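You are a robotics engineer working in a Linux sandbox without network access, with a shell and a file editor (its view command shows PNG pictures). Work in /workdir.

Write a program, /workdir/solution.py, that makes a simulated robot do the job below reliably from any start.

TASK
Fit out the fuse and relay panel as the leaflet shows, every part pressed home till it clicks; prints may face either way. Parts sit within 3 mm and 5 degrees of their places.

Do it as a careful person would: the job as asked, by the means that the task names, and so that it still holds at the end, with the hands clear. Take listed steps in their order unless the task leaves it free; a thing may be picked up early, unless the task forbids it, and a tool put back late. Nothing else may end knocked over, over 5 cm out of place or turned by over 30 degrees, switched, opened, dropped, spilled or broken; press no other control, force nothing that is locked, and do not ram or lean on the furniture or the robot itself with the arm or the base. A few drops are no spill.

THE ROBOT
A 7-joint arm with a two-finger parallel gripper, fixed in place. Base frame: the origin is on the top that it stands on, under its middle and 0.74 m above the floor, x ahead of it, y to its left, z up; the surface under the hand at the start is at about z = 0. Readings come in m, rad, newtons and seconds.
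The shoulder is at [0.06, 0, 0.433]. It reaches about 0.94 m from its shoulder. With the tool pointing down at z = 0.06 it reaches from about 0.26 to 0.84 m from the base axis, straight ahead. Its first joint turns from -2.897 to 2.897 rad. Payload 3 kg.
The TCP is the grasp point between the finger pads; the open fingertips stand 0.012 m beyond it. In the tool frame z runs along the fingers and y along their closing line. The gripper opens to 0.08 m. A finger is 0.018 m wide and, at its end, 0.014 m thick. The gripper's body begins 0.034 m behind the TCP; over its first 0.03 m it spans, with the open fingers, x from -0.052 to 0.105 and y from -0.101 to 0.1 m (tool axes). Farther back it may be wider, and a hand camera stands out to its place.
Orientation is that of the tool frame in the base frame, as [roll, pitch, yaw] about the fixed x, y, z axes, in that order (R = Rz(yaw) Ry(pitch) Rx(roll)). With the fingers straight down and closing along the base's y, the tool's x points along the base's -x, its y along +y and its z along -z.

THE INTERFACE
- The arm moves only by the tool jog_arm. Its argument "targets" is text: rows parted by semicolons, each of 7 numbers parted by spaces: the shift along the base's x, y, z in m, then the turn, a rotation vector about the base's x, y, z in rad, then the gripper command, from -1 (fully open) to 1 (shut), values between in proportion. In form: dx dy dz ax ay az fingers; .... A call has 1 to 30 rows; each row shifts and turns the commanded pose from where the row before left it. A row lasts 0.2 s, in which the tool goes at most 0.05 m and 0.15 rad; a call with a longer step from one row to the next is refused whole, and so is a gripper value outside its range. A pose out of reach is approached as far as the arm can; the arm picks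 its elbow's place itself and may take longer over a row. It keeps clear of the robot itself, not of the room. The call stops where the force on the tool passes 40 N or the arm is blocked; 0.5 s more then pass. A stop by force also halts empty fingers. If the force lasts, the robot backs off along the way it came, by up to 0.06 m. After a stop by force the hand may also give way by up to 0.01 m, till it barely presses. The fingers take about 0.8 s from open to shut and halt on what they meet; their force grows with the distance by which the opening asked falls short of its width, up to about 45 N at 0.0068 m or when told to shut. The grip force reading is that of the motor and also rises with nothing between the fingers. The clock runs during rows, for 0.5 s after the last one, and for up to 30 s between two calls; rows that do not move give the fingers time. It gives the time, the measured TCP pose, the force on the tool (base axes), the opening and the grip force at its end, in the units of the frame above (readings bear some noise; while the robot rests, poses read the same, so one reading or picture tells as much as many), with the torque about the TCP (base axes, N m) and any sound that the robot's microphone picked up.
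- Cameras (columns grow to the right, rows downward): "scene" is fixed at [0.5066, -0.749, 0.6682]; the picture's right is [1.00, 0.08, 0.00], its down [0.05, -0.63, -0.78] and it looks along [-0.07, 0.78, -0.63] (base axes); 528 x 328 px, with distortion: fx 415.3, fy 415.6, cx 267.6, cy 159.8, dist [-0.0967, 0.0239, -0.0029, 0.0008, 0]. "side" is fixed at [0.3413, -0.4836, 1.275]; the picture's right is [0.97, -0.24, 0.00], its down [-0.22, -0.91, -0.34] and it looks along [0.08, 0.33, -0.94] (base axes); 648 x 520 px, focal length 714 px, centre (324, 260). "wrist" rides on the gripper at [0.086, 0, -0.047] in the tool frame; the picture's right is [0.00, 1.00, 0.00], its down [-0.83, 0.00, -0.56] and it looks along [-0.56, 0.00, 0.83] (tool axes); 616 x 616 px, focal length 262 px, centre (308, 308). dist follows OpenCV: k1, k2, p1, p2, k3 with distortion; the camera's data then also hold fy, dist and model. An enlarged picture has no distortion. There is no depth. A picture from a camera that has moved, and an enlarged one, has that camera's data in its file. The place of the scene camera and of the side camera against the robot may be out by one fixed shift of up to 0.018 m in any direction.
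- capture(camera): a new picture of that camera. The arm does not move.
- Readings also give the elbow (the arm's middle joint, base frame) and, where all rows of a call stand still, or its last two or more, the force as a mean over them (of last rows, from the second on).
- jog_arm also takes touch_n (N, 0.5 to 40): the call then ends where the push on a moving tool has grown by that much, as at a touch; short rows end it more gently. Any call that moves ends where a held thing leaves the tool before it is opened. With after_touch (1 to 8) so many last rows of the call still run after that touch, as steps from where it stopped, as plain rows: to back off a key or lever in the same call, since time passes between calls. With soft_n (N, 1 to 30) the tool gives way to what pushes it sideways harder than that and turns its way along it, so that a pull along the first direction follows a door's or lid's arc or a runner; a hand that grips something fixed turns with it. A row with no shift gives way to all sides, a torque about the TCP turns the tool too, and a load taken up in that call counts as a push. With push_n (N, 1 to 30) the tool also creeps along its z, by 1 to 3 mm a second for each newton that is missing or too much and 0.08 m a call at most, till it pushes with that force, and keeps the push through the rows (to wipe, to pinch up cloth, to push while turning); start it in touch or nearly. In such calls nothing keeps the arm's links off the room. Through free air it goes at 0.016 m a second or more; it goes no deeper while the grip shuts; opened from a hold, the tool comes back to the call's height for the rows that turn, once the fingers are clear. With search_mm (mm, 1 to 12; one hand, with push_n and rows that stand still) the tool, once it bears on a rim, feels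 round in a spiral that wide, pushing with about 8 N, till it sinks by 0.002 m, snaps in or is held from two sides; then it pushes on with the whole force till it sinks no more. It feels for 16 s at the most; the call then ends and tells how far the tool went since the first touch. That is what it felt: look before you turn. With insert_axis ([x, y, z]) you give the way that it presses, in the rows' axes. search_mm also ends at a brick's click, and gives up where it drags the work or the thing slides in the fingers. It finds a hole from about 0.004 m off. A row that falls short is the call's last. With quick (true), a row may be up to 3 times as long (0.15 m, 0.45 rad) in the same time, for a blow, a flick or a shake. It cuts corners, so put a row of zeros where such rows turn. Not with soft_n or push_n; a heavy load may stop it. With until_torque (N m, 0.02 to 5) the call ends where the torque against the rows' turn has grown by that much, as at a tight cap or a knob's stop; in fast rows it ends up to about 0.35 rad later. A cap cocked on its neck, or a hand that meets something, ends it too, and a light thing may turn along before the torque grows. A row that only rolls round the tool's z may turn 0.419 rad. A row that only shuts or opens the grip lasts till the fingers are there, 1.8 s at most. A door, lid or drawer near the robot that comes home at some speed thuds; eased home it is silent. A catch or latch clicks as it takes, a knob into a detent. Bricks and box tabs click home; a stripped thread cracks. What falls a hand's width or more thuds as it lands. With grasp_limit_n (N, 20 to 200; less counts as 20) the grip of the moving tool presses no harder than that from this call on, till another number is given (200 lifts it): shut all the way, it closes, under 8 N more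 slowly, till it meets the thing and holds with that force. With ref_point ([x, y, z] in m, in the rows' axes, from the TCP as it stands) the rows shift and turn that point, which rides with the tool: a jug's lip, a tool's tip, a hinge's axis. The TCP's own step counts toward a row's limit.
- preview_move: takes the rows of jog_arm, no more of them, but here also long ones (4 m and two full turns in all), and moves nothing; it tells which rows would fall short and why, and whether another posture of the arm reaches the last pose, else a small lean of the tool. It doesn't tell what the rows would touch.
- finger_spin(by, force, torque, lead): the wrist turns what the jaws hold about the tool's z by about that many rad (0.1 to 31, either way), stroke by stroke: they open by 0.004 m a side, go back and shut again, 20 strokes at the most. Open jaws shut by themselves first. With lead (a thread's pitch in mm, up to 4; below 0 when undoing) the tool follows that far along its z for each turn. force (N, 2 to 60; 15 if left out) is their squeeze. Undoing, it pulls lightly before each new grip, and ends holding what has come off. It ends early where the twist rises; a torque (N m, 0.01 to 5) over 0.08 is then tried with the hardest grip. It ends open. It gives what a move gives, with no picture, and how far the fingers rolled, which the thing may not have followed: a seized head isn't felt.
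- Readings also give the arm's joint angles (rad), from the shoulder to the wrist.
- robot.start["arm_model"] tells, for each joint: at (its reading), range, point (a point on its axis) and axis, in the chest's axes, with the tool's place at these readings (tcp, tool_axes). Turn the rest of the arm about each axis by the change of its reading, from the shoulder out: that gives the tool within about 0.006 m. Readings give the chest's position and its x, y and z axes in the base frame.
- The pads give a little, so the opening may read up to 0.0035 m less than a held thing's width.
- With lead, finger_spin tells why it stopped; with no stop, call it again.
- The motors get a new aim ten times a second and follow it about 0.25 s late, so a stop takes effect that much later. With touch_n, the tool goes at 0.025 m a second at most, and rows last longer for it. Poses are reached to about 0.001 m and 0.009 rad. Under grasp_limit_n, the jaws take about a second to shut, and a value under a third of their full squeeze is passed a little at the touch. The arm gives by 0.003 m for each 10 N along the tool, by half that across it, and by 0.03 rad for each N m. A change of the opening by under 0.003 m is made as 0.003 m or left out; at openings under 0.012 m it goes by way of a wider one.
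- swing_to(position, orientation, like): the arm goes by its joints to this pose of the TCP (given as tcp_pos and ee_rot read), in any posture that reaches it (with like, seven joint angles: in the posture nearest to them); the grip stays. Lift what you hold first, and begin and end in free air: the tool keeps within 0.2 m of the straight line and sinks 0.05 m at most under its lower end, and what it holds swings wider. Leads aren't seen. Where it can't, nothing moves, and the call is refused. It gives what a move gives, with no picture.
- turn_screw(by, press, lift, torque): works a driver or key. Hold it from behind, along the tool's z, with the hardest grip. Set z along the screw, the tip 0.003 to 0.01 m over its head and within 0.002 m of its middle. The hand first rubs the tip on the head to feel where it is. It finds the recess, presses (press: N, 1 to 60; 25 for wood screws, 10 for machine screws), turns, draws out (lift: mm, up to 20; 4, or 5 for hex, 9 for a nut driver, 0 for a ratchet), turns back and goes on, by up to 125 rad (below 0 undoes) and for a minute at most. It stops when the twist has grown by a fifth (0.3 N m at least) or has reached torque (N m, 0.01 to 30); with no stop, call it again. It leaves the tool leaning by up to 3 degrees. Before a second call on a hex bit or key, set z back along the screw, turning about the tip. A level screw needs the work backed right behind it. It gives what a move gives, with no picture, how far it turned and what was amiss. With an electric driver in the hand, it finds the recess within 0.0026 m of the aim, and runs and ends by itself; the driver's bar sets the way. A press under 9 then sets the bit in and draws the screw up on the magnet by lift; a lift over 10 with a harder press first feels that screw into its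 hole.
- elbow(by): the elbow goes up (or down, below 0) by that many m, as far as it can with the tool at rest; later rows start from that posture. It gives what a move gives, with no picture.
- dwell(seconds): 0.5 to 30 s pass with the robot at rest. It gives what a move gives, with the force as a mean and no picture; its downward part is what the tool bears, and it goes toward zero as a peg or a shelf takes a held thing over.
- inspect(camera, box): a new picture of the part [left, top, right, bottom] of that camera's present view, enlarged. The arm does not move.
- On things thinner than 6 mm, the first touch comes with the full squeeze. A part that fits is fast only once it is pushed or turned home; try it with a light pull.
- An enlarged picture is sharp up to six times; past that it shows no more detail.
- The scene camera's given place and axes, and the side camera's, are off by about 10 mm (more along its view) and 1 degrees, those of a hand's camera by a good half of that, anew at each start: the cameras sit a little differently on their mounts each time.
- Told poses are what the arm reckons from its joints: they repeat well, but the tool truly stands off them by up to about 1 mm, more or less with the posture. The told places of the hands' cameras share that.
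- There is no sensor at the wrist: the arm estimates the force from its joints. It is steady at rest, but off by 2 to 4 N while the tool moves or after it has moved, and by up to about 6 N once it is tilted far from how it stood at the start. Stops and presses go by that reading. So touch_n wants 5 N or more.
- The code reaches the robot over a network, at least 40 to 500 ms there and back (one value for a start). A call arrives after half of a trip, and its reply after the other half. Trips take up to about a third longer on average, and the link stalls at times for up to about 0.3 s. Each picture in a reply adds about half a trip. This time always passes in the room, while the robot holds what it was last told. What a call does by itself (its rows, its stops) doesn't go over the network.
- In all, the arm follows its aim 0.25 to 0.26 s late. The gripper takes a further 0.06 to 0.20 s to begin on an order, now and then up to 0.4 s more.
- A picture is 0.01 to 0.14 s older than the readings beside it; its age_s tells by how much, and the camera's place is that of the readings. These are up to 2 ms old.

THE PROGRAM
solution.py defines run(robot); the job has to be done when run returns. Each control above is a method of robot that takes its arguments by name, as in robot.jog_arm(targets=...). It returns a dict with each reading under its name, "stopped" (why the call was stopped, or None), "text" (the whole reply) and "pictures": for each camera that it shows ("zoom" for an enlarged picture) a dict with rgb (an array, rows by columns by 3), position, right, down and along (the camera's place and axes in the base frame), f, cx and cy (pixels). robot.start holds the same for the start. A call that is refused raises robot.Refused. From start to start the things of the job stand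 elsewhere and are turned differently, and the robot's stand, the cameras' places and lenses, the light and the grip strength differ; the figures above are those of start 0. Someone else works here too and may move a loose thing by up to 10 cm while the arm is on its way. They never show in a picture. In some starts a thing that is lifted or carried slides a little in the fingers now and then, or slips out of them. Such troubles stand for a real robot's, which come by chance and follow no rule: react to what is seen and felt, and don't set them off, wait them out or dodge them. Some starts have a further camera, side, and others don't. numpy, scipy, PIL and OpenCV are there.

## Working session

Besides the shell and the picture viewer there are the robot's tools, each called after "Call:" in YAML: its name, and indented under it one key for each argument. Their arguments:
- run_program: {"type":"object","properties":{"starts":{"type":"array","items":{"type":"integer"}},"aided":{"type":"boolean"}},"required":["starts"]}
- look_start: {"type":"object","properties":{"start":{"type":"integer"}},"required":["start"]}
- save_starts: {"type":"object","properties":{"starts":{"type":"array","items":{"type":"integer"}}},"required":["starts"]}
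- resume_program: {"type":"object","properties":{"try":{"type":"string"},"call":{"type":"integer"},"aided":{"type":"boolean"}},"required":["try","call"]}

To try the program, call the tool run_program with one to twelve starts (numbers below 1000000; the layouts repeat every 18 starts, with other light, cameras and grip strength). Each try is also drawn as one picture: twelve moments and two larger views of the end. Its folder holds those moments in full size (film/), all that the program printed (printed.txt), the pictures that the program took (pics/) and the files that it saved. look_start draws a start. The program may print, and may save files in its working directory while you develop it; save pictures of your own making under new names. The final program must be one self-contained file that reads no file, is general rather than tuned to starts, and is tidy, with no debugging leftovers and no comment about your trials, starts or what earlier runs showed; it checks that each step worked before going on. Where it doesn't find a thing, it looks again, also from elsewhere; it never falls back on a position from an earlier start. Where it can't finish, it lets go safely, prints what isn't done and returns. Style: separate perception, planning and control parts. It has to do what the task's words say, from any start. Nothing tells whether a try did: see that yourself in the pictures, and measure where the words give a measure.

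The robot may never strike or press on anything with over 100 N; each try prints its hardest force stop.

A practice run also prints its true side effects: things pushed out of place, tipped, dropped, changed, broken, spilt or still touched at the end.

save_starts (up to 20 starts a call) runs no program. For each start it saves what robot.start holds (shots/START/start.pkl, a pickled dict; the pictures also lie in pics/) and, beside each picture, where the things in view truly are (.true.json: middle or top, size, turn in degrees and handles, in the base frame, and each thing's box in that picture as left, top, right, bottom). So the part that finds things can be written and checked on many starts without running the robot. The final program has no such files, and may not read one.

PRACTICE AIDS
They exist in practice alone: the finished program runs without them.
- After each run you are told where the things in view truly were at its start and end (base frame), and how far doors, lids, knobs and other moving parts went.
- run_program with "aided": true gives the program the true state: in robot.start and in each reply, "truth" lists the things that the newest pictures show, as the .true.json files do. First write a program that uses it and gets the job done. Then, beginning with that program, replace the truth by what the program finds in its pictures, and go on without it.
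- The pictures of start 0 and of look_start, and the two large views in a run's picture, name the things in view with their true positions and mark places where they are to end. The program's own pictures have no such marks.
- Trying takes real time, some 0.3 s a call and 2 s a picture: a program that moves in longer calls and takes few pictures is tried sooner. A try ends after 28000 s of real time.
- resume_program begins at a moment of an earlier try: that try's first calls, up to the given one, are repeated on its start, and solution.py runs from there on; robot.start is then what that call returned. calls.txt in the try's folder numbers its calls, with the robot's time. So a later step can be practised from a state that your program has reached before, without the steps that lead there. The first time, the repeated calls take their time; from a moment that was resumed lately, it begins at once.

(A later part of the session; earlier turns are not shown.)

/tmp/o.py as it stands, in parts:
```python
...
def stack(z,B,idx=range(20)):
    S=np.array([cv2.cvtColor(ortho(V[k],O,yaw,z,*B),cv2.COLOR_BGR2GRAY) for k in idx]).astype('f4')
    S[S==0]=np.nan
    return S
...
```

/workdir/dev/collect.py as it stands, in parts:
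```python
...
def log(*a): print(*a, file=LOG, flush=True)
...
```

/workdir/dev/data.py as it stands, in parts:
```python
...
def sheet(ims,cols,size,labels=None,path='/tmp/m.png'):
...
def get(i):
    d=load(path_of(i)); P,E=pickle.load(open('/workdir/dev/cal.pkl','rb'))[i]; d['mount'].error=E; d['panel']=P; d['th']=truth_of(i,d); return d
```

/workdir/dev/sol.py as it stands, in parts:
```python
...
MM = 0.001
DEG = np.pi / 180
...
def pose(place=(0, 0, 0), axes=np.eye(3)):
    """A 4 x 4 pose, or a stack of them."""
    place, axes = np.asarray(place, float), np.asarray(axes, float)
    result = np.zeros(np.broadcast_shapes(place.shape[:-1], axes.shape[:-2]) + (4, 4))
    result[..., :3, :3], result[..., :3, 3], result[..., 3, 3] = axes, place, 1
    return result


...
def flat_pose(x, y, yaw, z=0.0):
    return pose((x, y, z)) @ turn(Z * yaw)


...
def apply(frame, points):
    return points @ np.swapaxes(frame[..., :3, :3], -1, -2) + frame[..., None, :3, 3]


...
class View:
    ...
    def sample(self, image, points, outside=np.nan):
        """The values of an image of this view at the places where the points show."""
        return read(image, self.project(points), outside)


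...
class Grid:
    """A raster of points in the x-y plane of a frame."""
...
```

```bash
cd /workdir; cat > /tmp/t.py <<'E'
import sys; sys.path.insert(0,'/workdir/dev')
from data import *
def ruled(o,g,step=5):
    o=np.nan_to_num(o).astype(np.uint8).copy(); H,W=o.shape[:2]
    for x in range(-100,101,step):
        for y in range(-100,101,step):
            u,v=g.middle+np.array([x,y])*MM/g.step
            if 0<=u<W and 0<=v<H: cv2.circle(o,(int(u),int(v)),2 if x==0 or y==0 else 1,(255,0,255),-1)
    return o
ims=[];lab=[]
for i,n,z,h in[(5,'ten amp fuse',4.5,15),(5,'seven and a half amp fuse',19,15),(6,'test port bung',8.5,15),(6,'diode block',13,22),(6,'starter relay',20,22),(13,'lamp relay',20,22),(6,'flasher unit',26,26),(13,'flasher unit',26,26),(6,'ignition unit',22,30),(7,'ignition unit',46,30)]:
    d=get(i); t=d['th'][n]; v=d['V'][n+'/0']
    g=Grid(flat_pose(*t['centre'][:2],t['yaw']*DEG,z*MM),h*MM,h*MM,h*MM/195); ims.append(ruled(v.sample(v.rgb,g.points),g)); lab.append('%d %s'%(i,n))
sheet(ims,5,391,lab)
E
python3 /tmp/t.py
```

```text
(no output)
```

View /tmp/m.png

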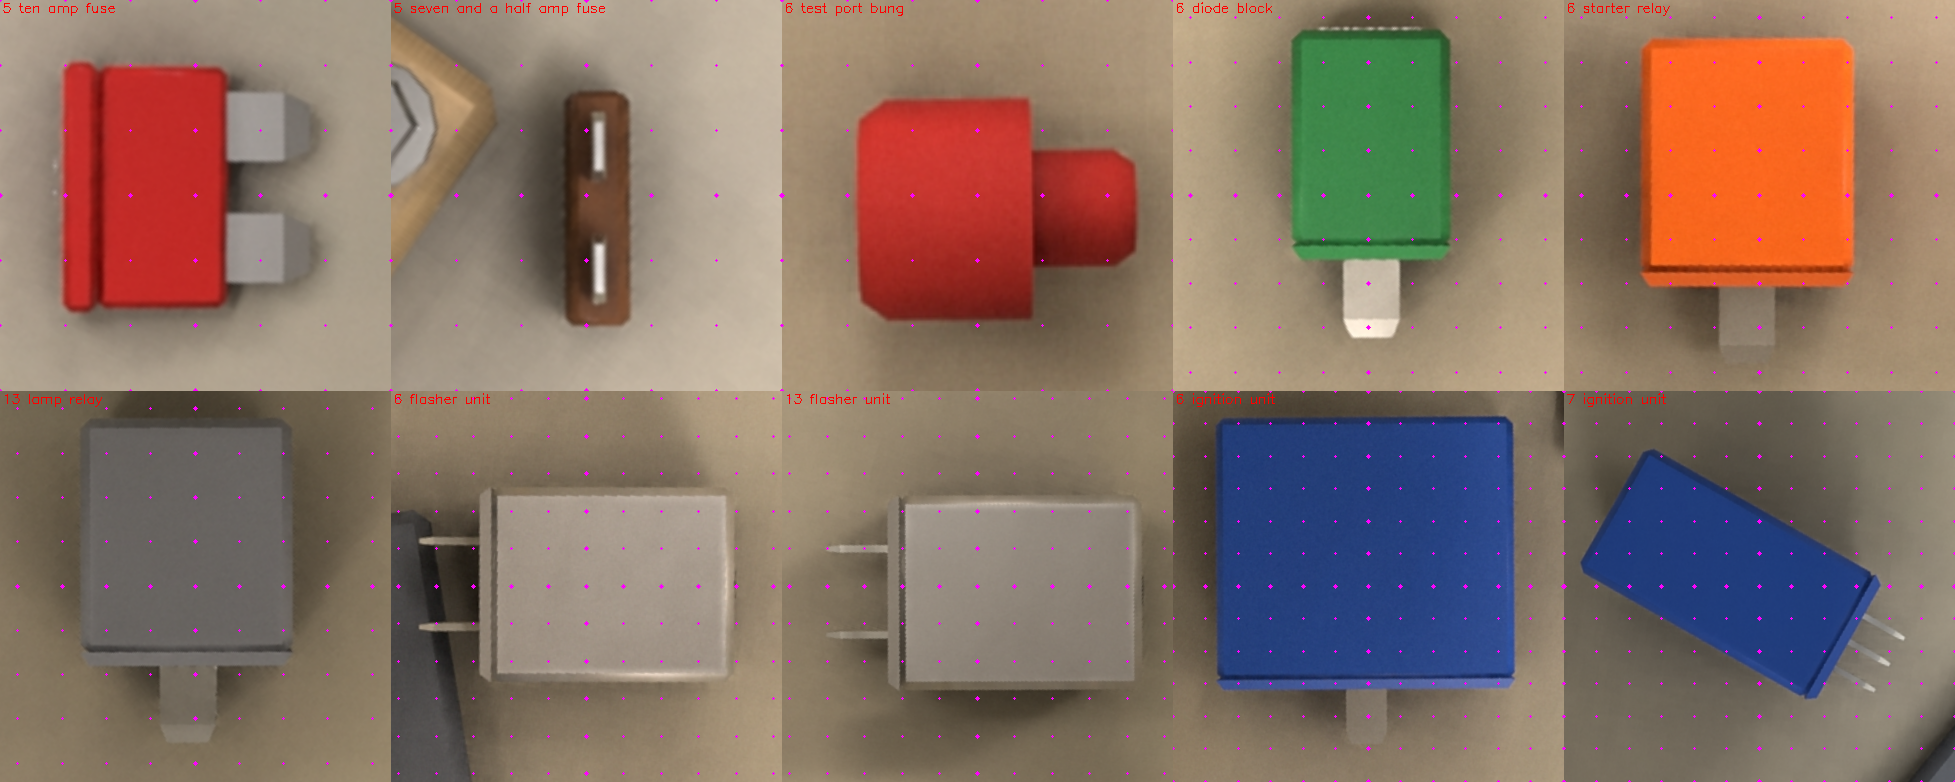

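```bash
cd /workdir; cat > /tmp/t.py <<'E'
import sys; sys.path.insert(0,'/workdir/dev')
from data import *
def tone(rgb):
    c=np.log(np.asarray(rgb,np.float32)+3); return np.stack([c.mean(-1),c[...,0]-c[...,1],c[...,2]-c[...,1]],-1)
S={}
for i in range(18):
    d=get(i); V=d['V']; P=d['panel']; th=d['th']
    g=Grid(P@pose((0,-0.1,0)),0.35,0.15,0.004)
    tb=np.concatenate([V[k].sample(tone(V[k].rgb),g.points).reshape(-1,3) for k in('mid0','mid1','mid2') if k in V]); tb=tb[~np.isnan(tb[:,0])]
    T=np.median(tb,0); print(i,T,np.percentile(tb[:,0]-T[0],[25,90]).round(2),end=';')
    def add(n,v,pts):
        x=v.sample(tone(v.rgb),pts).reshape(-1,3); x=x[~np.isnan(x[:,0])]
        if len(x): S.setdefault(n,[]).append(np.median(x,0)-T)
    for n,t in th.items():
        if n+'/0' not in V or t['size'][2]>0.06: continue
        for k in range(3):
            if f'{n}/{k}' not in V: continue
            v=V[f'{n}/{k}']; c=np.array(t['centre']); c[2]=t['foot_top_z'][1]-0.002
            if 'amp' in n:
                a=np.array([np.cos(t['yaw']*DEG),np.sin(t['yaw']*DEG),0]); b=np.cross(Z,a); pts=c+np.array([0.006*b*s for s in np.linspace(-1,1,9)])
                if t['tilt']>120: continue
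            else: pts=Grid(pose(c),0.003,0.003,0.001).points
            add(n+(' onboard' if 'cover' in n and c[2]>0.024 else ''),v,pts)
            if t['foot_top_z'][0]<0.001 and 'cover' not in n:
                an=np.linspace(0,6.28,30); add('table near',v,np.array(t['centre'])*[1,1,0]+np.c_[np.cos(an),np.sin(an),0*an]*(t['size'][2]*.5+0.006))
    for k in V:
        if k.startswith(('cal','mid')):
            add('wood',V[k],apply(P,np.array([[x,-0.057,0.008] for x in np.linspace(-.08,.08,20)])))
            add('black',V[k],apply(P,np.array([[x,0,0.035] for x in np.linspace(-.08,.08,20)])))
            for b in('fuse parts board','relay parts board'):
                add('board',V[k],Grid(flat_pose(*th[b]['centre'][:2],th[b]['yaw']*DEG,0.008),.07,.05,.01).points)
print()
for n,x in S.items():
    x=np.array(x); print('%-28s'%n,len(x),'med',np.median(x,0).round(2),'L',np.percentile(x[:,0],[2,98]).round(2),'u',np.percentile(x[:,1],[2,98]).round(2),'v',np.percentile(x[:,2],[2,98]).round(2))
pickle.dump(S,open('/tmp/S.pkl','wb'))
im=np.full((900,1800,3),255,np.uint8)
cols={'five':(210,170,110),'ten':(255,0,0),'twenty':(230,200,0),'fifteen':(0,90,255),'seven':(110,60,20),'thirty':(0,200,0),'starter':(255,120,0),'lamp':(130,130,130),'flasher':(255,0,255),'ignition':(0,0,150),'diode':(0,110,60),'test':(140,0,0),'fuse':(0,220,220),'table':(170,170,0),'wood':(255,170,170),'black':(0,0,0),'board':(90,90,200)}
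for n,x in S.items():
    for L,u,v in x:
        cv2.circle(im,(int(350+u*330),int(350-v*300)),2,cols[n.split()[0]],-1)
        cv2.circle(im,(int(1350+L*330),int(450-(v-u)*650)),2,cols[n.split()[0]],-1)
for k,(n,c) in enumerate(cols.items()): cv2.putText(im,n,(5,500+k*22),0,0.6,c,2)
cv2.imwrite('/tmp/m.png',im[...,::-1])
E
python3 /tmp/t.py | tail -20
```

```text
0 [ 4.911  0.078 -0.14 ] [-0.37  0.3 ];1 [ 4.939  0.131 -0.166] [-0.38  0.25];2 [ 4.82   0.055 -0.184] [-0.35  0.21];3 [ 5.045  0.091 -0.177] [-0.35  0.25];4 [ 4.74   0.041 -0.123] [-0.3   0.34];5 [ 5.062  0.067 -0.103] [-0.34  0.24];6 [ 4.92   0.105 -0.172] [-0.24  0.37];7 [ 5.055  0.056 -0.127] [-0.37  0.19];8 [ 4.962  0.045 -0.086] [-0.34  0.31];9 [ 5.081  0.056 -0.149] [-0.43  0.16];10 [ 5.079  0.105 -0.245] [-0.35  0.24];11 [ 4.855  0.133 -0.179] [-0.4   0.14];12 [ 4.834  0.028 -0.105] [-0.32  0.31];13 [ 5.041  0.098 -0.179] [-0.46  0.16];14 [ 4.812  0.085 -0.12 ] [-0.38  0.32];15 [ 4.807  0.051 -0.08 ] [-0.44  0.3 ];16 [ 4.944  0.009 -0.093] [-0.4   0.13];17 [ 4.898  0.055 -0.146] [-0.42  0.49];
five amp fuse                51 med [-0.    0.08 -0.16] L [-0.45  0.3 ] u [0.06 0.1 ] v [-0.18 -0.12]
ten amp fuse                 54 med [-0.89  1.41 -0.01] L [-1.25 -0.11] u [0.59 1.53] v [-0.11  0.13]
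table near                   563 med [-0.22  0.01 -0.03] L [-0.75  0.2 ] u [-0.02  0.05] v [-0.06  0.04]
twenty amp fuse              54 med [-0.53  0.2  -2.  ] L [-1.11 -0.22] u [0.18 0.22] v [-2.48 -1.17]
fifteen amp fuse             54 med [-0.62 -0.68  0.84] L [-1.03 -0.17] u [-0.78 -0.4 ] v [0.71 0.87]
seven and a half amp fuse    51 med [-0.9   0.38 -0.35] L [-1.2  -0.16] u [0.17 0.43] v [-0.47 -0.02]
thirty amp fuse              50 med [-0.85 -1.01 -0.49] L [-1.14 -0.49] u [-1.16 -0.76] v [-0.54 -0.42]
starter relay                54 med [-0.59  0.77 -0.97] L [-0.9  -0.29] u [0.73 0.8 ] v [-1.21 -0.6 ]
lamp relay                   54 med [-0.33 -0.06  0.14] L [-0.6  -0.07] u [-0.07 -0.04] v [0.12 0.16]
flasher unit                 54 med [-0.19 -0.01  0.07] L [-0.48  0.43] u [-0.04  0.01] v [0.03 0.11]
ignition unit                54 med [-0.67 -0.6   0.81] L [-0.95 -0.34] u [-0.67 -0.44] v [0.73 0.84]
diode block                  54 med [-0.78 -0.95 -0.47] L [-1.08 -0.43] u [-1.   -0.76] v [-0.51 -0.36]
test port bung               54 med [-0.82  1.2   0.02] L [-1.22 -0.5 ] u [1.16 1.26] v [-0.01  0.04]
fuse cover onboard           24 med [-0.25 -0.08  0.1 ] L [-0.42  0.  ] u [-0.11 -0.07] v [0.09 0.17]
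wood                         162 med [-0.26  0.11 -0.13] L [-0.79  0.07] u [-0.06  0.14] v [-0.21  0.16]
black                        161 med [-1.   -0.05  0.16] L [-1.46 -0.62] u [-0.06 -0.02] v [0.11 0.17]
board                        130 med [-0.35 -0.08  0.17] L [-0.89 -0.1 ] u [-0.09 -0.05] v [0.12 0.18]
fuse cover                   21 med [-0.25 -0.08  0.1 ] L [-0.42 -0.06] u [-0.09 -0.07] v [0.09 0.11]
```

View /tmp/m.png

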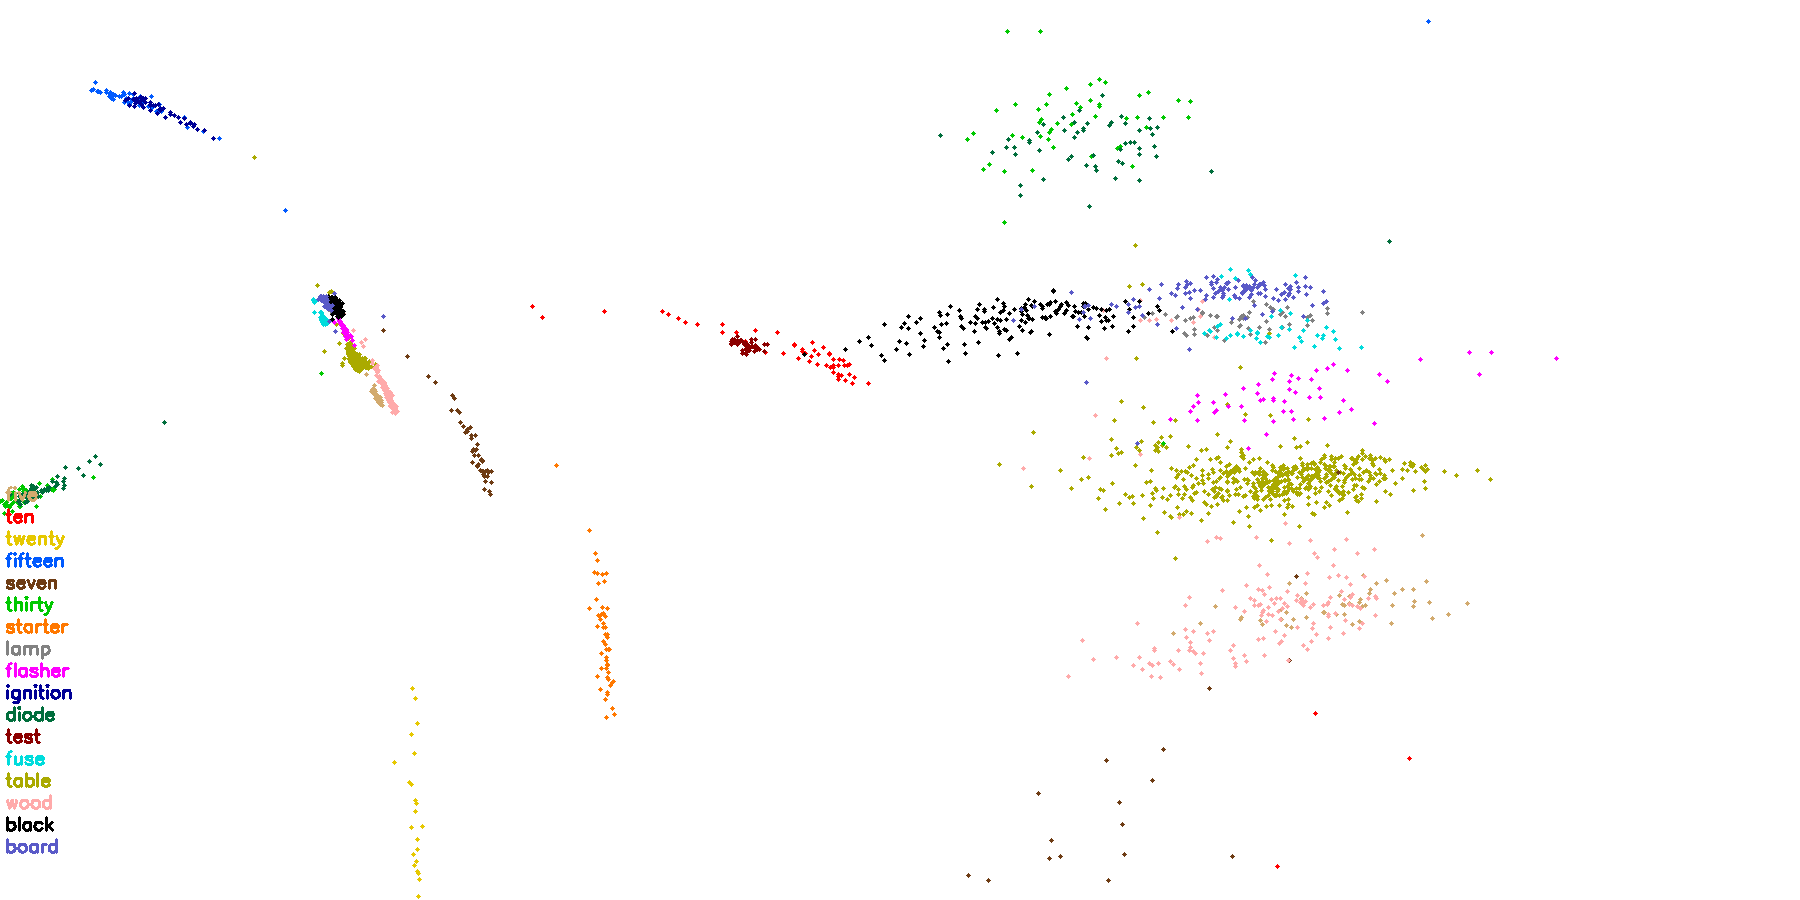

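```bash
cd /workdir; ls; ls dev dev/src; wc -l dev/src/*.py; cat dev/src/00_head.py dev/src/10_geometry.py dev/src/20_kit.py dev/src/30_view.py
```

```text
dev
log.txt
pics
runs
shots
solution.py
start0
dev:
avg.pkl
ba.py
ba0.pkl
ba18.pkl
ba36.pkl
build.py
cal.pkl
collect.py
data.py
explib.py
kin0.py
mont.py
ortho.py
sol.py
src

dev/src:
00_head.py
10_geometry.py
20_kit.py
30_view.py
32_scene.py
50_arm.py
55_views.py
70_driver.py
   12 dev/src/00_head.py
  119 dev/src/10_geometry.py
   18 dev/src/20_kit.py
  118 dev/src/30_view.py
  110 dev/src/32_scene.py
  143 dev/src/50_arm.py
   41 dev/src/55_views.py
   78 dev/src/70_driver.py
  639 total
"""Fits out the fuse and relay panel."""
import itertools

import cv2
import numpy as np
from numpy.linalg import inv, norm
from scipy import ndimage
from scipy.optimize import least_squares
from scipy.spatial.transform import Rotation

MM = 0.001
DEG = np.pi / 180
# ======================================================================================
# Geometry
# ======================================================================================

X, Y, Z = np.eye(3)
CORNERS = np.array(list(itertools.product((-1, 1), repeat=3)), float)


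def unit(v):
    v = np.asarray(v, float)
    return v / np.linalg.norm(v, axis=-1, keepdims=True)


def pose(place=(0, 0, 0), axes=np.eye(3)):
    """A 4 x 4 pose, or a stack of them."""
    place, axes = np.asarray(place, float), np.asarray(axes, float)
    result = np.zeros(np.broadcast_shapes(place.shape[:-1], axes.shape[:-2]) + (4, 4))
    result[..., :3, :3], result[..., :3, 3], result[..., 3, 3] = axes, place, 1
    return result


def turn(vector):
    """The pose that turns by a rotation vector, or a stack of them."""
    vector = np.asarray(vector, float)
    axes = Rotation.from_rotvec(vector.reshape(-1, 3)).as_matrix()
    return pose(axes=axes.reshape(vector.shape[:-1] + (3, 3)))


def flat_pose(x, y, yaw, z=0.0):
    return pose((x, y, z)) @ turn(Z * yaw)


def nudged(frame, step):
    """The frame after a shift step[:3] and a turn step[3:], both in its own axes."""
    step = np.asarray(step, float)
    return frame @ pose(step[..., :3]) @ turn(step[..., 3:])


def apply(frame, points):
    return points @ np.swapaxes(frame[..., :3, :3], -1, -2) + frame[..., None, :3, 3]


def difference(goal, frame):
    """The shift and the rotation vector, in base axes, that take frame to goal."""
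    spin = goal[..., :3, :3] @ np.swapaxes(frame[..., :3, :3], -1, -2)
    return goal[..., :3, 3] - frame[..., :3, 3], Rotation.from_matrix(spin).as_rotvec()


def heading(vector):
    return np.arctan2(vector[..., 1], vector[..., 0])


def wrapped(angle):
    return (angle + np.pi) % (2 * np.pi) - np.pi


class Boxes:
    """A set of oriented boxes."""

    def __init__(self, frames=(), halves=()):
        self.frames = np.array(frames, float).reshape(-1, 4, 4)
        self.halves = np.array(halves, float).reshape(-1, 3)

    @classmethod
    def spanning(cls, *spans):
        """Boxes along the axes, each given as x0, x1, y0, y1, z0, z1 in millimetres."""
        spans = np.array(spans, float).reshape(-1, 3, 2) * MM
        return cls(pose(spans.mean(2)), np.abs(spans[..., 1] - spans[..., 0]) / 2)

    def __add__(self, other):
        return Boxes(np.concatenate([self.frames, other.frames]),
                     np.concatenate([self.halves, other.halves]))

    def __getitem__(self, which):
        return Boxes(self.frames[which], self.halves[which])

    def __len__(self):
        return len(self.halves)

    def at(self, frame):
        return Boxes(frame @ self.frames, self.halves)

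    def grown(self, margin):
        return Boxes(self.frames, self.halves + margin)

    def corners(self):
        return apply(self.frames, CORNERS * self.halves[:, None])

    def distances(self, points):
        """From each of the points (..., 3) to each box."""
        local = np.einsum('...i,mij->...mj', points, self.frames[:, :3, :3], optimize=True)
        local -= np.einsum('mi,mij->mj', self.frames[:, :3, 3], self.frames[:, :3, :3])
        return np.linalg.norm(np.maximum(np.abs(local) - self.halves, 0), axis=-1)

    def clearance(self, body, frames, horizon=0.03):
        """The least gap between these boxes and the boxes of body, at each of its frames."""
        moved = frames[:, None] @ body.frames
        result = np.full(len(frames), horizon)
        radius = np.linalg.norm(body.halves, axis=1)
        n, k, m = np.nonzero(self.distances(moved[..., :3, 3]) - radius[:, None] < horizon)
        np.minimum.at(result, n, box_gaps(moved[n, k], body.halves[k], self.frames[m], self.halves[m]))
        return result


def box_gaps(frame_a, half_a, frame_b, half_b):
    """The widest gap along a separating axis for pairs of boxes; below zero where they overlap."""
    back = np.swapaxes(frame_a[:, :3, :3], 1, 2)
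    spin = back @ frame_b[:, :3, :3]
    shift = np.einsum('nij,nj->ni', back, frame_b[:, :3, 3] - frame_a[:, :3, 3])
    size = np.abs(spin)
    faces_a = np.abs(shift) - half_a - np.einsum('nij,nj->ni', size, half_b)
    faces_b = np.abs(np.einsum('ni,nij->nj', shift, spin)) - half_b - np.einsum('ni,nij->nj', half_a, size)
    one, two = [1, 2, 0], [2, 0, 1]
    edges = (np.abs(shift[:, two, None] * spin[:, one] - shift[:, one, None] * spin[:, two])
             - half_a[:, one, None] * size[:, two] - half_a[:, two, None] * size[:, one]
             - half_b[:, None, one] * size[:, :, two] - half_b[:, None, two] * size[:, :, one])
    sine = np.sqrt(np.maximum(1 - spin ** 2, 1e-12))
    edges = np.where(sine > 0.02, edges / sine, -1).reshape(-1, 9)
    return np.concatenate([faces_a, faces_b, edges], axis=1).max(axis=1)
# ======================================================================================
# The kit. The panel's frame lies on the table under its middle; x runs along the fuse
# row toward the test port and y toward the relay row.
# ======================================================================================

DECK = 35 * MM

# The white words on the panel: where their ink is centred, and its spread along x and y.
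LABELS = np.array([
    (-72.45, 11.56, 5.34, 1.16), (-33.93, 11.46, 4.31, 1.04), (5.98, 8.34, 5.76, 1.11),
    (58.80, 10.49, 8.08, 1.17), (51.65, -33.05, 5.50, 1.23), (78.74, -33.81, 3.96, 1.22),
    (-73.12, -46.43, 2.54, 1.98), (-54.18, -45.81, 2.00, 2.09), (-35.21, -46.12, 2.53, 2.07),
    (-16.29, -46.25, 2.66, 2.05), (2.89, -46.25, 2.86, 2.03), (21.67, -46.18, 2.96, 2.00)]) * MM

PANEL = Boxes.spanning(
    (-111.5, 111.5, -62, 62, 0, 8), (-93.7, 93.7, -51.8, 51.8, 0, 35), (-82.5, 31.5, -36, -10, 0, 37.3),
    (-87, -57, 15, 41, 0, 45.5), (-49, -19, 15, 41, 0, 45.5), (-10, 22, 12, 44, 0, 45.5),
    (33, 85, 14, 42, 0, 45.5), (40, 64, -29.5, -10.5, 0, 45.5))
# ======================================================================================
# Perception: pictures
# ======================================================================================

class Mount:
    """Where the wrist camera sits on the tool: as told, and by how much that is out."""

    def __init__(self):
        self.samples = []
        self.error = np.eye(4)

    def note(self, tool, camera):
        self.samples.append(inv(tool) @ camera)

    def told(self):
        samples = np.array(self.samples)
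        return pose(samples[:, :3, 3].mean(0), Rotation.from_matrix(samples[:, :3, :3]).mean().as_matrix())

    def true(self):
        return self.told() @ self.error


class View:
    """A picture with its camera."""

    def __init__(self, picture, mount=None):
        self.rgb = np.asarray(picture['rgb'])
        axes = np.transpose([picture['right'], picture['down'], picture['along']])
        self.told = pose(picture['position'], Rotation.from_matrix(axes).as_matrix())
        self.focal = np.array([picture['f'], picture.get('fy', picture['f'])])
        self.centre = np.array([picture['cx'], picture['cy']]) - 0.5
        self.lens = picture.get('dist')
        self.mount = mount

    @property
    def frame(self):
        return self.told if self.mount is None else self.told @ self.mount.error

    @property
    def eye(self):
        return self.frame[:3, 3]

    def project(self, points):
        """Columns and rows of points (..., 3); far outside the picture for those behind it."""
        frame = self.frame
        local = (points - frame[:3, 3]) @ frame[:3, :3]
        flat = local[..., :2] / np.maximum(local[..., 2:], 1e-3)
        if self.lens is not None:
            k1, k2, p1, p2, k3 = self.lens
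            x, y = np.moveaxis(np.clip(flat, -1, 1), -1, 0)
            r = x * x + y * y
            gain = 1 + r * (k1 + r * (k2 + r * k3))
            flat = np.stack([x * gain + 2 * p1 * x * y + p2 * (r + 2 * x * x),
                             y * gain + 2 * p2 * x * y + p1 * (r + 2 * y * y)], axis=-1)
        return np.where(local[..., 2:] > 1e-3, flat * self.focal + self.centre, -1e4)

    def on_level(self, pixels, z):
        """Where the rays through the pixels meet the level z."""
        flat = (np.asarray(pixels, float) - self.centre) / self.focal
        rays = np.concatenate([flat, np.ones_like(flat[..., :1])], axis=-1) @ self.frame[:3, :3].T
        return self.eye + rays * (z - self.eye[2]) / np.minimum(rays[..., 2:], -1e-3)

    def sample(self, image, points, outside=np.nan):
        """The values of an image of this view at the places where the points show."""
        return read(image, self.project(points), outside)


def read(image, pixels, outside=np.nan):
    """The values of an image at columns and rows (..., 2)."""
    flat = pixels.reshape(-1, 2).astype(np.float32)
    sheet = np.pad(flat, ((0, -len(flat) % 512), (0, 0))).reshape(-1, 512, 2)
    values = cv2.remap(np.asarray(image, np.float32), sheet, None, cv2.INTER_LINEAR,
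                       borderMode=cv2.BORDER_CONSTANT, borderValue=(outside,) * 4)
    return values.reshape((-1,) + image.shape[2:])[:len(flat)].reshape(pixels.shape[:-1] + image.shape[2:])


class Grid:
    """A raster of points in the x-y plane of a frame."""

    def __init__(self, frame, half_x, half_y, step):
        self.frame, self.step = frame, step
        self.middle = np.round(np.array([half_x, half_y]) / step).astype(int)
        rows, columns = np.indices(2 * self.middle[::-1] + 1)
        self.points = self.place(np.stack([columns, rows], axis=-1))

    def place(self, cells):
        local = (np.asarray(cells) - self.middle) * self.step
        return local @ self.frame[:3, :2].T + self.frame[:3, 3]

    def cell(self, points):
        return (points - self.frame[:3, 3]) @ self.frame[:3, :2] / self.step + self.middle


def blur(image, sigma):
    return cv2.GaussianBlur(np.asarray(image, np.float32), (0, 0), sigma)


def best_match(grid, evidence, pattern, reach, yaws):
    """The level pose at which a pattern fits layers of evidence on a grid best, and the score.

    pattern(x, y) gives a weight for each layer at places in the thing's own frame.
    """
    local = Grid(np.eye(4), reach, reach, grid.step).points
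    best = (-np.inf, None)
    for yaw in yaws:
        x, y, _ = np.moveaxis(local @ turn(Z * yaw)[:3, :3], -1, 0)
        score = sum(cv2.filter2D(np.asarray(layer, np.float32), -1, np.asarray(weights, np.float32),
                                 borderType=cv2.BORDER_CONSTANT)
                    for layer, weights in zip(evidence, pattern(x, y)))
        _, top, _, cell = cv2.minMaxLoc(score)
        if top > best[0]:
            best = (top, pose(grid.place(cell), grid.frame[:3, :3]) @ turn(Z * yaw))
    return best[1], best[0]


def region(mask):
    """Weights that take the mean over a mask."""
    return mask / max(mask.sum(), 1)
```

```bash
cd /workdir; cat dev/src/32_scene.py dev/src/50_arm.py
```

```text
# ======================================================================================
# Perception: the panel and the other large things
# ======================================================================================

def spot_panel(views):
    """The rough pose of the panel: a dark block on a light table, with the leaflet behind it."""
    grid = Grid(pose((0.4, 0, 0.025)), 0.6, 0.9, 0.006)
    levels = []
    for view in views:
        level = view.sample(np.log(view.rgb.mean(axis=2) + 4), grid.points)
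        levels.append(level - np.nanmedian(level))
    darkness = np.mean([np.nan_to_num(np.clip(-level, 0, 1.1), nan=0.4) for level in levels], axis=0)

    def pattern(x, y):
        inside = (np.abs(x) < 0.092) & (np.abs(y) < 0.05)
        beside = (np.abs(x) < 0.1) & (np.abs(np.abs(y) - 0.09) < 0.015)
        ends = (np.abs(np.abs(x) - 0.125) < 0.012) & (np.abs(y) < 0.06)
        return [region(inside) - 0.6 * region(beside) - 0.4 * region(ends)]

    frame, _ = best_match(grid, [darkness], pattern, 0.16, np.arange(0, 180, 5) * DEG)
    frame[2, 3] = 0
    return frame


def label_places():
    return np.column_stack([LABELS[:, :2], np.full(len(LABELS), DECK)])


def label_halves():
    return 1.75 * LABELS[:, 2:] + 0.6 * MM


def ink(view, grid):
    """Small bright marks on a dark ground, seen on a grid."""
    grey = view.sample(view.rgb.mean(axis=2), grid.points, outside=0)
    size = int(8 * MM / grid.step) | 1
    ground = cv2.morphologyEx(grey, cv2.MORPH_OPEN, np.ones((size, size), np.uint8))
    return grey - ground, ground


def align_labels(view, panel, reach, yaws):
    """The pose near a rough one at which the labels show in a view, and how well they do."""
    grid = Grid(panel @ pose(Z * DECK), 0.1 + reach, 0.06 + reach, 0.8 * MM)
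    marks, ground = ink(view, grid)
    evidence = np.clip(marks / (ground + 10), 0, 1.5) * (ground < 0.7 * np.median(view.rgb.mean(axis=2)) + 30)

    def pattern(x, y):
        offsets = np.abs(np.stack([x, y], axis=-1)[:, :, None] - LABELS[:, :2]) - label_halves()
        beyond = offsets.max(axis=3).min(axis=2)
        return [region(beyond < 0) - region((beyond > 0.8 * MM) & (beyond < 3 * MM))]

    frame, score = best_match(grid, [evidence], pattern, 0.105, yaws)
    return frame @ pose(-Z * DECK), score


def find_labels(view, panel, blockers):
    """The pixels of the labels in a view, given the panel within a few mm; nan where unseen."""
    pixels = np.full((len(LABELS), 2), np.nan)
    for n, (place, half) in enumerate(zip(label_places(), label_halves())):
        frame = panel @ pose(place)
        outline = apply(frame, CORNERS[::2] * [*half, 0])
        rays = outline[:, None] + unit(view.eye - outline)[:, None] * np.arange(2, 90, 2)[:, None] * MM
        seen = view.project(outline)
        if seen.min() < 3 or seen.max() > len(view.rgb) - 4 or blockers.distances(rays).min() == 0:
            continue
        grid = Grid(frame, half[0] + 8 * MM, half[1] + 8 * MM, 0.2 * MM)
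        marks, _ = ink(view, grid)
        local = apply(inv(frame), grid.points)[..., :2]
        filled = cv2.blur(marks, tuple((2 * half / grid.step).astype(int) | 1))
        middle = local.reshape(-1, 2)[np.argmax(filled * (np.abs(local).max(axis=2) < 4 * MM))]
        for _ in range(3):
            window = np.all(np.abs(local - middle) < half + 0.9 * MM, axis=2)
            weights = np.clip(marks[window] / (np.percentile(marks[window], 97) + 1) - 0.3, 1e-6, 0.5)
            middle = np.average(local[window], axis=0, weights=weights)
        spread = np.sqrt(np.average((local[window] - middle) ** 2, axis=0, weights=weights))
        if np.all(np.abs(spread - LABELS[n, 2:]) < 0.08 * LABELS[n, 2:] + 0.1 * MM):
            pixels[n] = view.project(apply(frame, np.array([[*middle, 0]])))[0]
    return pixels


def label_errors(view, pixels, panel, shake):
    """How far the labels seen lie from those of the panel, in mm at their distance.

    The camera is taken to stand off its place by shake (mm and mrad), which counts as an error too.
    """
    local = apply(inv(nudged(view.frame, shake * MM)) @ panel, label_places())
    errors = (local[:, :2] / local[:, 2:] - (pixels - view.centre) / view.focal) * local[:, 2:] / MM
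    return np.concatenate([errors[~np.isnan(pixels[:, 0])].ravel(), shake * [0.25, 0.25, 0.25, 0.1, 0.1, 0.1]])


def calibrate(views, panel, mount):
    """Finds the camera's error on its mount along with the panel's pose; gives that and the misfit."""
    def state(values):
        mount.error = nudged(np.eye(4), values[:6] * MM)
        return nudged(panel, np.array([*values[6:9], 0, 0, values[9]]) * MM)

    def errors(values):
        frame = state(values)
        shakes = values[10:].reshape(-1, 6)
        seen = [label_errors(view, pixels, frame, shake) for view, pixels, shake in zip(views, found, shakes)]
        return np.concatenate(seen + [values[:6] * 0.006, values[8:9] * 0.1])

    values = np.zeros(10 + 6 * len(views))
    rough = [align_labels(view, panel, 0.03, np.arange(-3, 4, 1.5) * DEG)[0] for view in views]
    for scale in (1.0, 0.12):
        found = [find_labels(view, frame, PANEL.at(frame)) for view, frame in zip(views, rough)]
        values = least_squares(errors, values, loss='soft_l1', f_scale=scale, ftol=1e-5).x
        rough = [state(values)] * len(views)
    seen = sum(np.sum(~np.isnan(pixels[:, 0])) >= 6 for pixels in found)
    return rough[0], np.sqrt(np.mean(errors(values) ** 2)) * MM if seen >= 4 else np.inf
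# ======================================================================================
# Planning: the arm
# ======================================================================================

PALM = (Boxes.spanning((-21, 21, -102, 102, -60, -34), (-33, 33, -104, 104, -108, -42),
                       (-52, -20, -40, 40, -100, -45))
        + Boxes.spanning((-15, 15, -18, 18, -14, 14)).at(pose((0.091, 0, -0.0635)) @ turn(-Y * 34 * DEG))
        + Boxes.spanning((20, 85, -10, 10, -105, -62)))
STAND = Boxes.spanning((-200, 158, -160, 235, 62, 104), (-130, 110, -90, 150, 0, 62),
                       (-90, 140, -100, 100, 100, 240), (-20, 135, -75, 75, 240, 400))


def fingers(opening, shut_to=None):
    """The fingers at an opening, or all that they sweep as they close to shut_to."""
    outer, inner = opening / 2 / MM, (opening if shut_to is None else shut_to) / 2 / MM
    steps = ((9, 15, 3, 12), (9, 18, -8, 3), (10, 22, -20, -8), (11, 27, -34, -20))
    return Boxes.spanning(*[(-half, half, side * inner, side * (outer + thick), z0, z1)
                            for side in (-1, 1) for half, thick, z0, z1 in steps])


class Arm:
    """Kinematics of the arm, from the model that the robot gives of itself."""

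    def __init__(self, start):
        model = start['arm_model']
        chest = pose(start['chest position'], np.transpose(start['chest axes']))
        self.rest = np.array(model['at'])
        self.low, self.high = np.array(model['range']).T
        self.points = apply(chest, np.array(model['point']))
        self.axes = unit(np.array(model['axis']) @ chest[:3, :3].T)
        self.tool = chest @ pose(model['tcp'], Rotation.from_matrix(np.transpose(model['tool_axes'])).as_matrix())
        self.cross = np.cross(np.eye(3), self.axes[:, None])
        self.shoulder = self.points[1]
        elbow, wrist, flange = self.points[[3, 5, 6]]
        bend, fore, side, along = self.axes[3:]
        head = flange - along * ((flange - wrist) @ along)
        balls = [(2, elbow - bend * 0.05, 0.066), (3, elbow + bend * 0.05, 0.066),
                 (4, wrist - fore * 0.30, 0.06), (4, wrist - fore * 0.23, 0.06),
                 (4, wrist - fore * 0.17 + side * 0.045, 0.05), (4, wrist - fore * 0.12 + side * 0.08, 0.04),
                 (4, wrist - fore * 0.06 + side * 0.085, 0.045), (4, wrist + side * 0.07, 0.062),
                 (5, wrist, 0.06), (5, head - along * 0.035, 0.06), (5, head + along * 0.02, 0.058),
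                 (6, head + along * 0.075, 0.058)]
        self.ball_links, self.ball_centres, self.ball_radii = map(np.array, zip(*balls))

    def links(self, joints):
        """How each link has moved since the rest posture, for a stack of postures."""
        angle = (joints - self.rest)[..., None, None]
        spin = np.eye(3) + np.sin(angle) * self.cross + (1 - np.cos(angle)) * (self.cross @ self.cross)
        moves = pose(self.points - np.einsum('njab,jb->nja', spin, self.points), spin)
        for j in range(1, 7):
            moves[:, j] = moves[:, j - 1] @ moves[:, j]
        return moves

    def tools(self, joints):
        return self.links(np.atleast_2d(joints))[:, 6] @ self.tool

    def jacobians(self, joints):
        """The tool's poses, and how they change with the joints (turns weighted by a lever)."""
        moves = self.links(joints)
        tools = moves[:, 6] @ self.tool
        axes = np.einsum('njab,jb->nja', moves[..., :3, :3], self.axes)
        points = np.einsum('njab,jb->nja', moves[..., :3, :3], self.points) + moves[..., :3, 3]
        rows = np.concatenate([np.cross(axes, tools[:, None, :3, 3] - points), 0.25 * axes], axis=2)
        return tools, np.swapaxes(rows, 1, 2)

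    def solve(self, goals, seeds, steps=12, swivel=None):
        """Postures near the seeds that put the tool at the goals, and which of them do."""
        joints = np.array(seeds, float)
        for step in range(steps + 1):
            tools, jacobian = self.jacobians(joints)
            shift, spin = difference(goals, tools)
            error = np.concatenate([shift, 0.25 * spin], axis=1)
            if step == steps:
                break
            damping = 2e-5 + 0.1 * np.sum(error ** 2, axis=1)[:, None, None]
            wish = np.zeros_like(joints)
            if swivel is not None and step < steps - 6:
                wish[:, 2] = 0.3 * (swivel - joints[:, 2])
                wish += np.maximum(self.low + 0.35 - joints, 0) - np.maximum(joints - self.high + 0.35, 0)
                error -= np.einsum('nij,nj->ni', jacobian, wish)
            square = jacobian @ np.swapaxes(jacobian, 1, 2) + damping * np.eye(6)
            change = wish + np.einsum('nij,ni->nj', jacobian, np.linalg.solve(square, error[..., None])[..., 0])
            change *= 0.5 / np.maximum(np.abs(change).max(axis=1, keepdims=True), 0.5)
            joints = np.clip(joints + change, self.low + 0.04, self.high - 0.04)
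        return joints, norm(error, axis=1) < 0.0005

    def postures(self, goals):
        """Several elbow-up postures for each goal: the goal's index and the joints."""
        starts = ((0, 0, 0.5), (0.5, -1.3, 0.8), (-0.5, 1.3, 0.8), (0.3, 2.2, 0.7), (-0.3, -2.2, 0.7))
        index = np.repeat(np.arange(len(goals)), len(starts))
        wrists = goals[index, :3, 3] - 0.2 * goals[index, :3, 2] - self.shoulder
        reach = np.clip(norm(wrists[:, :2], axis=1), 0.3, 0.75)
        seeds = np.zeros((len(index), 7))
        seeds[:, [2, 4, 5]] = np.tile(starts, (len(goals), 1))
        seeds[:, 1], seeds[:, 3] = 2.4 * reach - 0.7, 3.7 - 3.2 * reach
        seeds[:, 0] = heading(wrists) - seeds[:, 2] * np.cos(seeds[:, 1])
        left = np.swapaxes(self.tools(seeds)[:, :3, :3], 1, 2) @ goals[index, :3, :3]
        middle = (self.low[6] + self.high[6]) / 2
        roll = np.arctan2(left[:, 1, 0] - left[:, 0, 1], left[:, 0, 0] + left[:, 1, 1])
        seeds[:, 6] = middle + wrapped(roll - middle)
        joints, reached = self.solve(goals[index], seeds, steps=26, swivel=seeds[:, 2].copy())
        return index[reached], joints[reached]

    def strain(self, joints):
        """How ill a posture is suited to fine moves."""
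        slack = np.minimum(joints - self.low, self.high - joints)
        weakest = np.linalg.svd(self.jacobians(joints)[1], compute_uv=False)[:, -1]
        return (np.sum(np.maximum(0.35 - slack, 0) ** 2, axis=1) * 30 + 0.4 * joints[:, 2] ** 2
                + 0.08 * joints[:, 4] ** 2 + np.maximum(0.07 - weakest, 0) * 30)

    def clearance(self, joints, obstacles):
        """The least gap between the obstacles and the links."""
        moves = self.links(joints)[:, self.ball_links]
        centres = np.einsum('nkab,kb->nka', moves[..., :3, :3], self.ball_centres) + moves[..., :3, 3]
        return (obstacles.distances(centres).min(axis=2) - self.ball_radii).min(axis=1)

    def route(self, start, goal, hand, obstacles):
        """Postures, a short way apart, that lead clear of the obstacles to the goal; or None."""
        def gaps(joints):
            return np.minimum(self.clearance(joints, obstacles), obstacles.clearance(hand, self.tools(joints)))

        def leg(a, b, spacing):
            return np.linspace(a, b, int(np.abs(b - a).max() / spacing) + 2)[1:]

        def clear(a, b):
            joints = leg(a, b, 0.04)
            tools = self.tools(joints)[:, :3, 3]
            wanted = [gap - 0.003 + 0.15 * norm(tools - end, axis=1) for gap, end in zip(end_gaps, ends)]
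            return np.all(gaps(joints) >= np.minimum(np.minimum(*wanted), 0.025))

        end_gaps, ends = gaps(np.array([start, goal])), self.tools([start, goal])[:, :3, 3]
        if clear(start, goal):
            return list(leg(start, goal, 1.0))
        chance = np.random.default_rng(0)
        for spread in (0.15, 0.3, 0.6, 1.0):
            share = chance.uniform(0.1, 0.9, (150, 1))
            vias = start + share * (goal - start) + chance.normal(0, spread, (150, 7))
            vias = np.clip(vias, self.low + 0.1, self.high - 0.1)
            vias = vias[gaps(vias) >= 0.025]
            for via in vias[np.argsort(norm(vias - start, axis=1) + norm(vias - goal, axis=1))][:30]:
                if clear(start, via) and clear(via, goal):
                    return list(leg(start, via, 1.0)) + list(leg(via, goal, 1.0))
        return None
```

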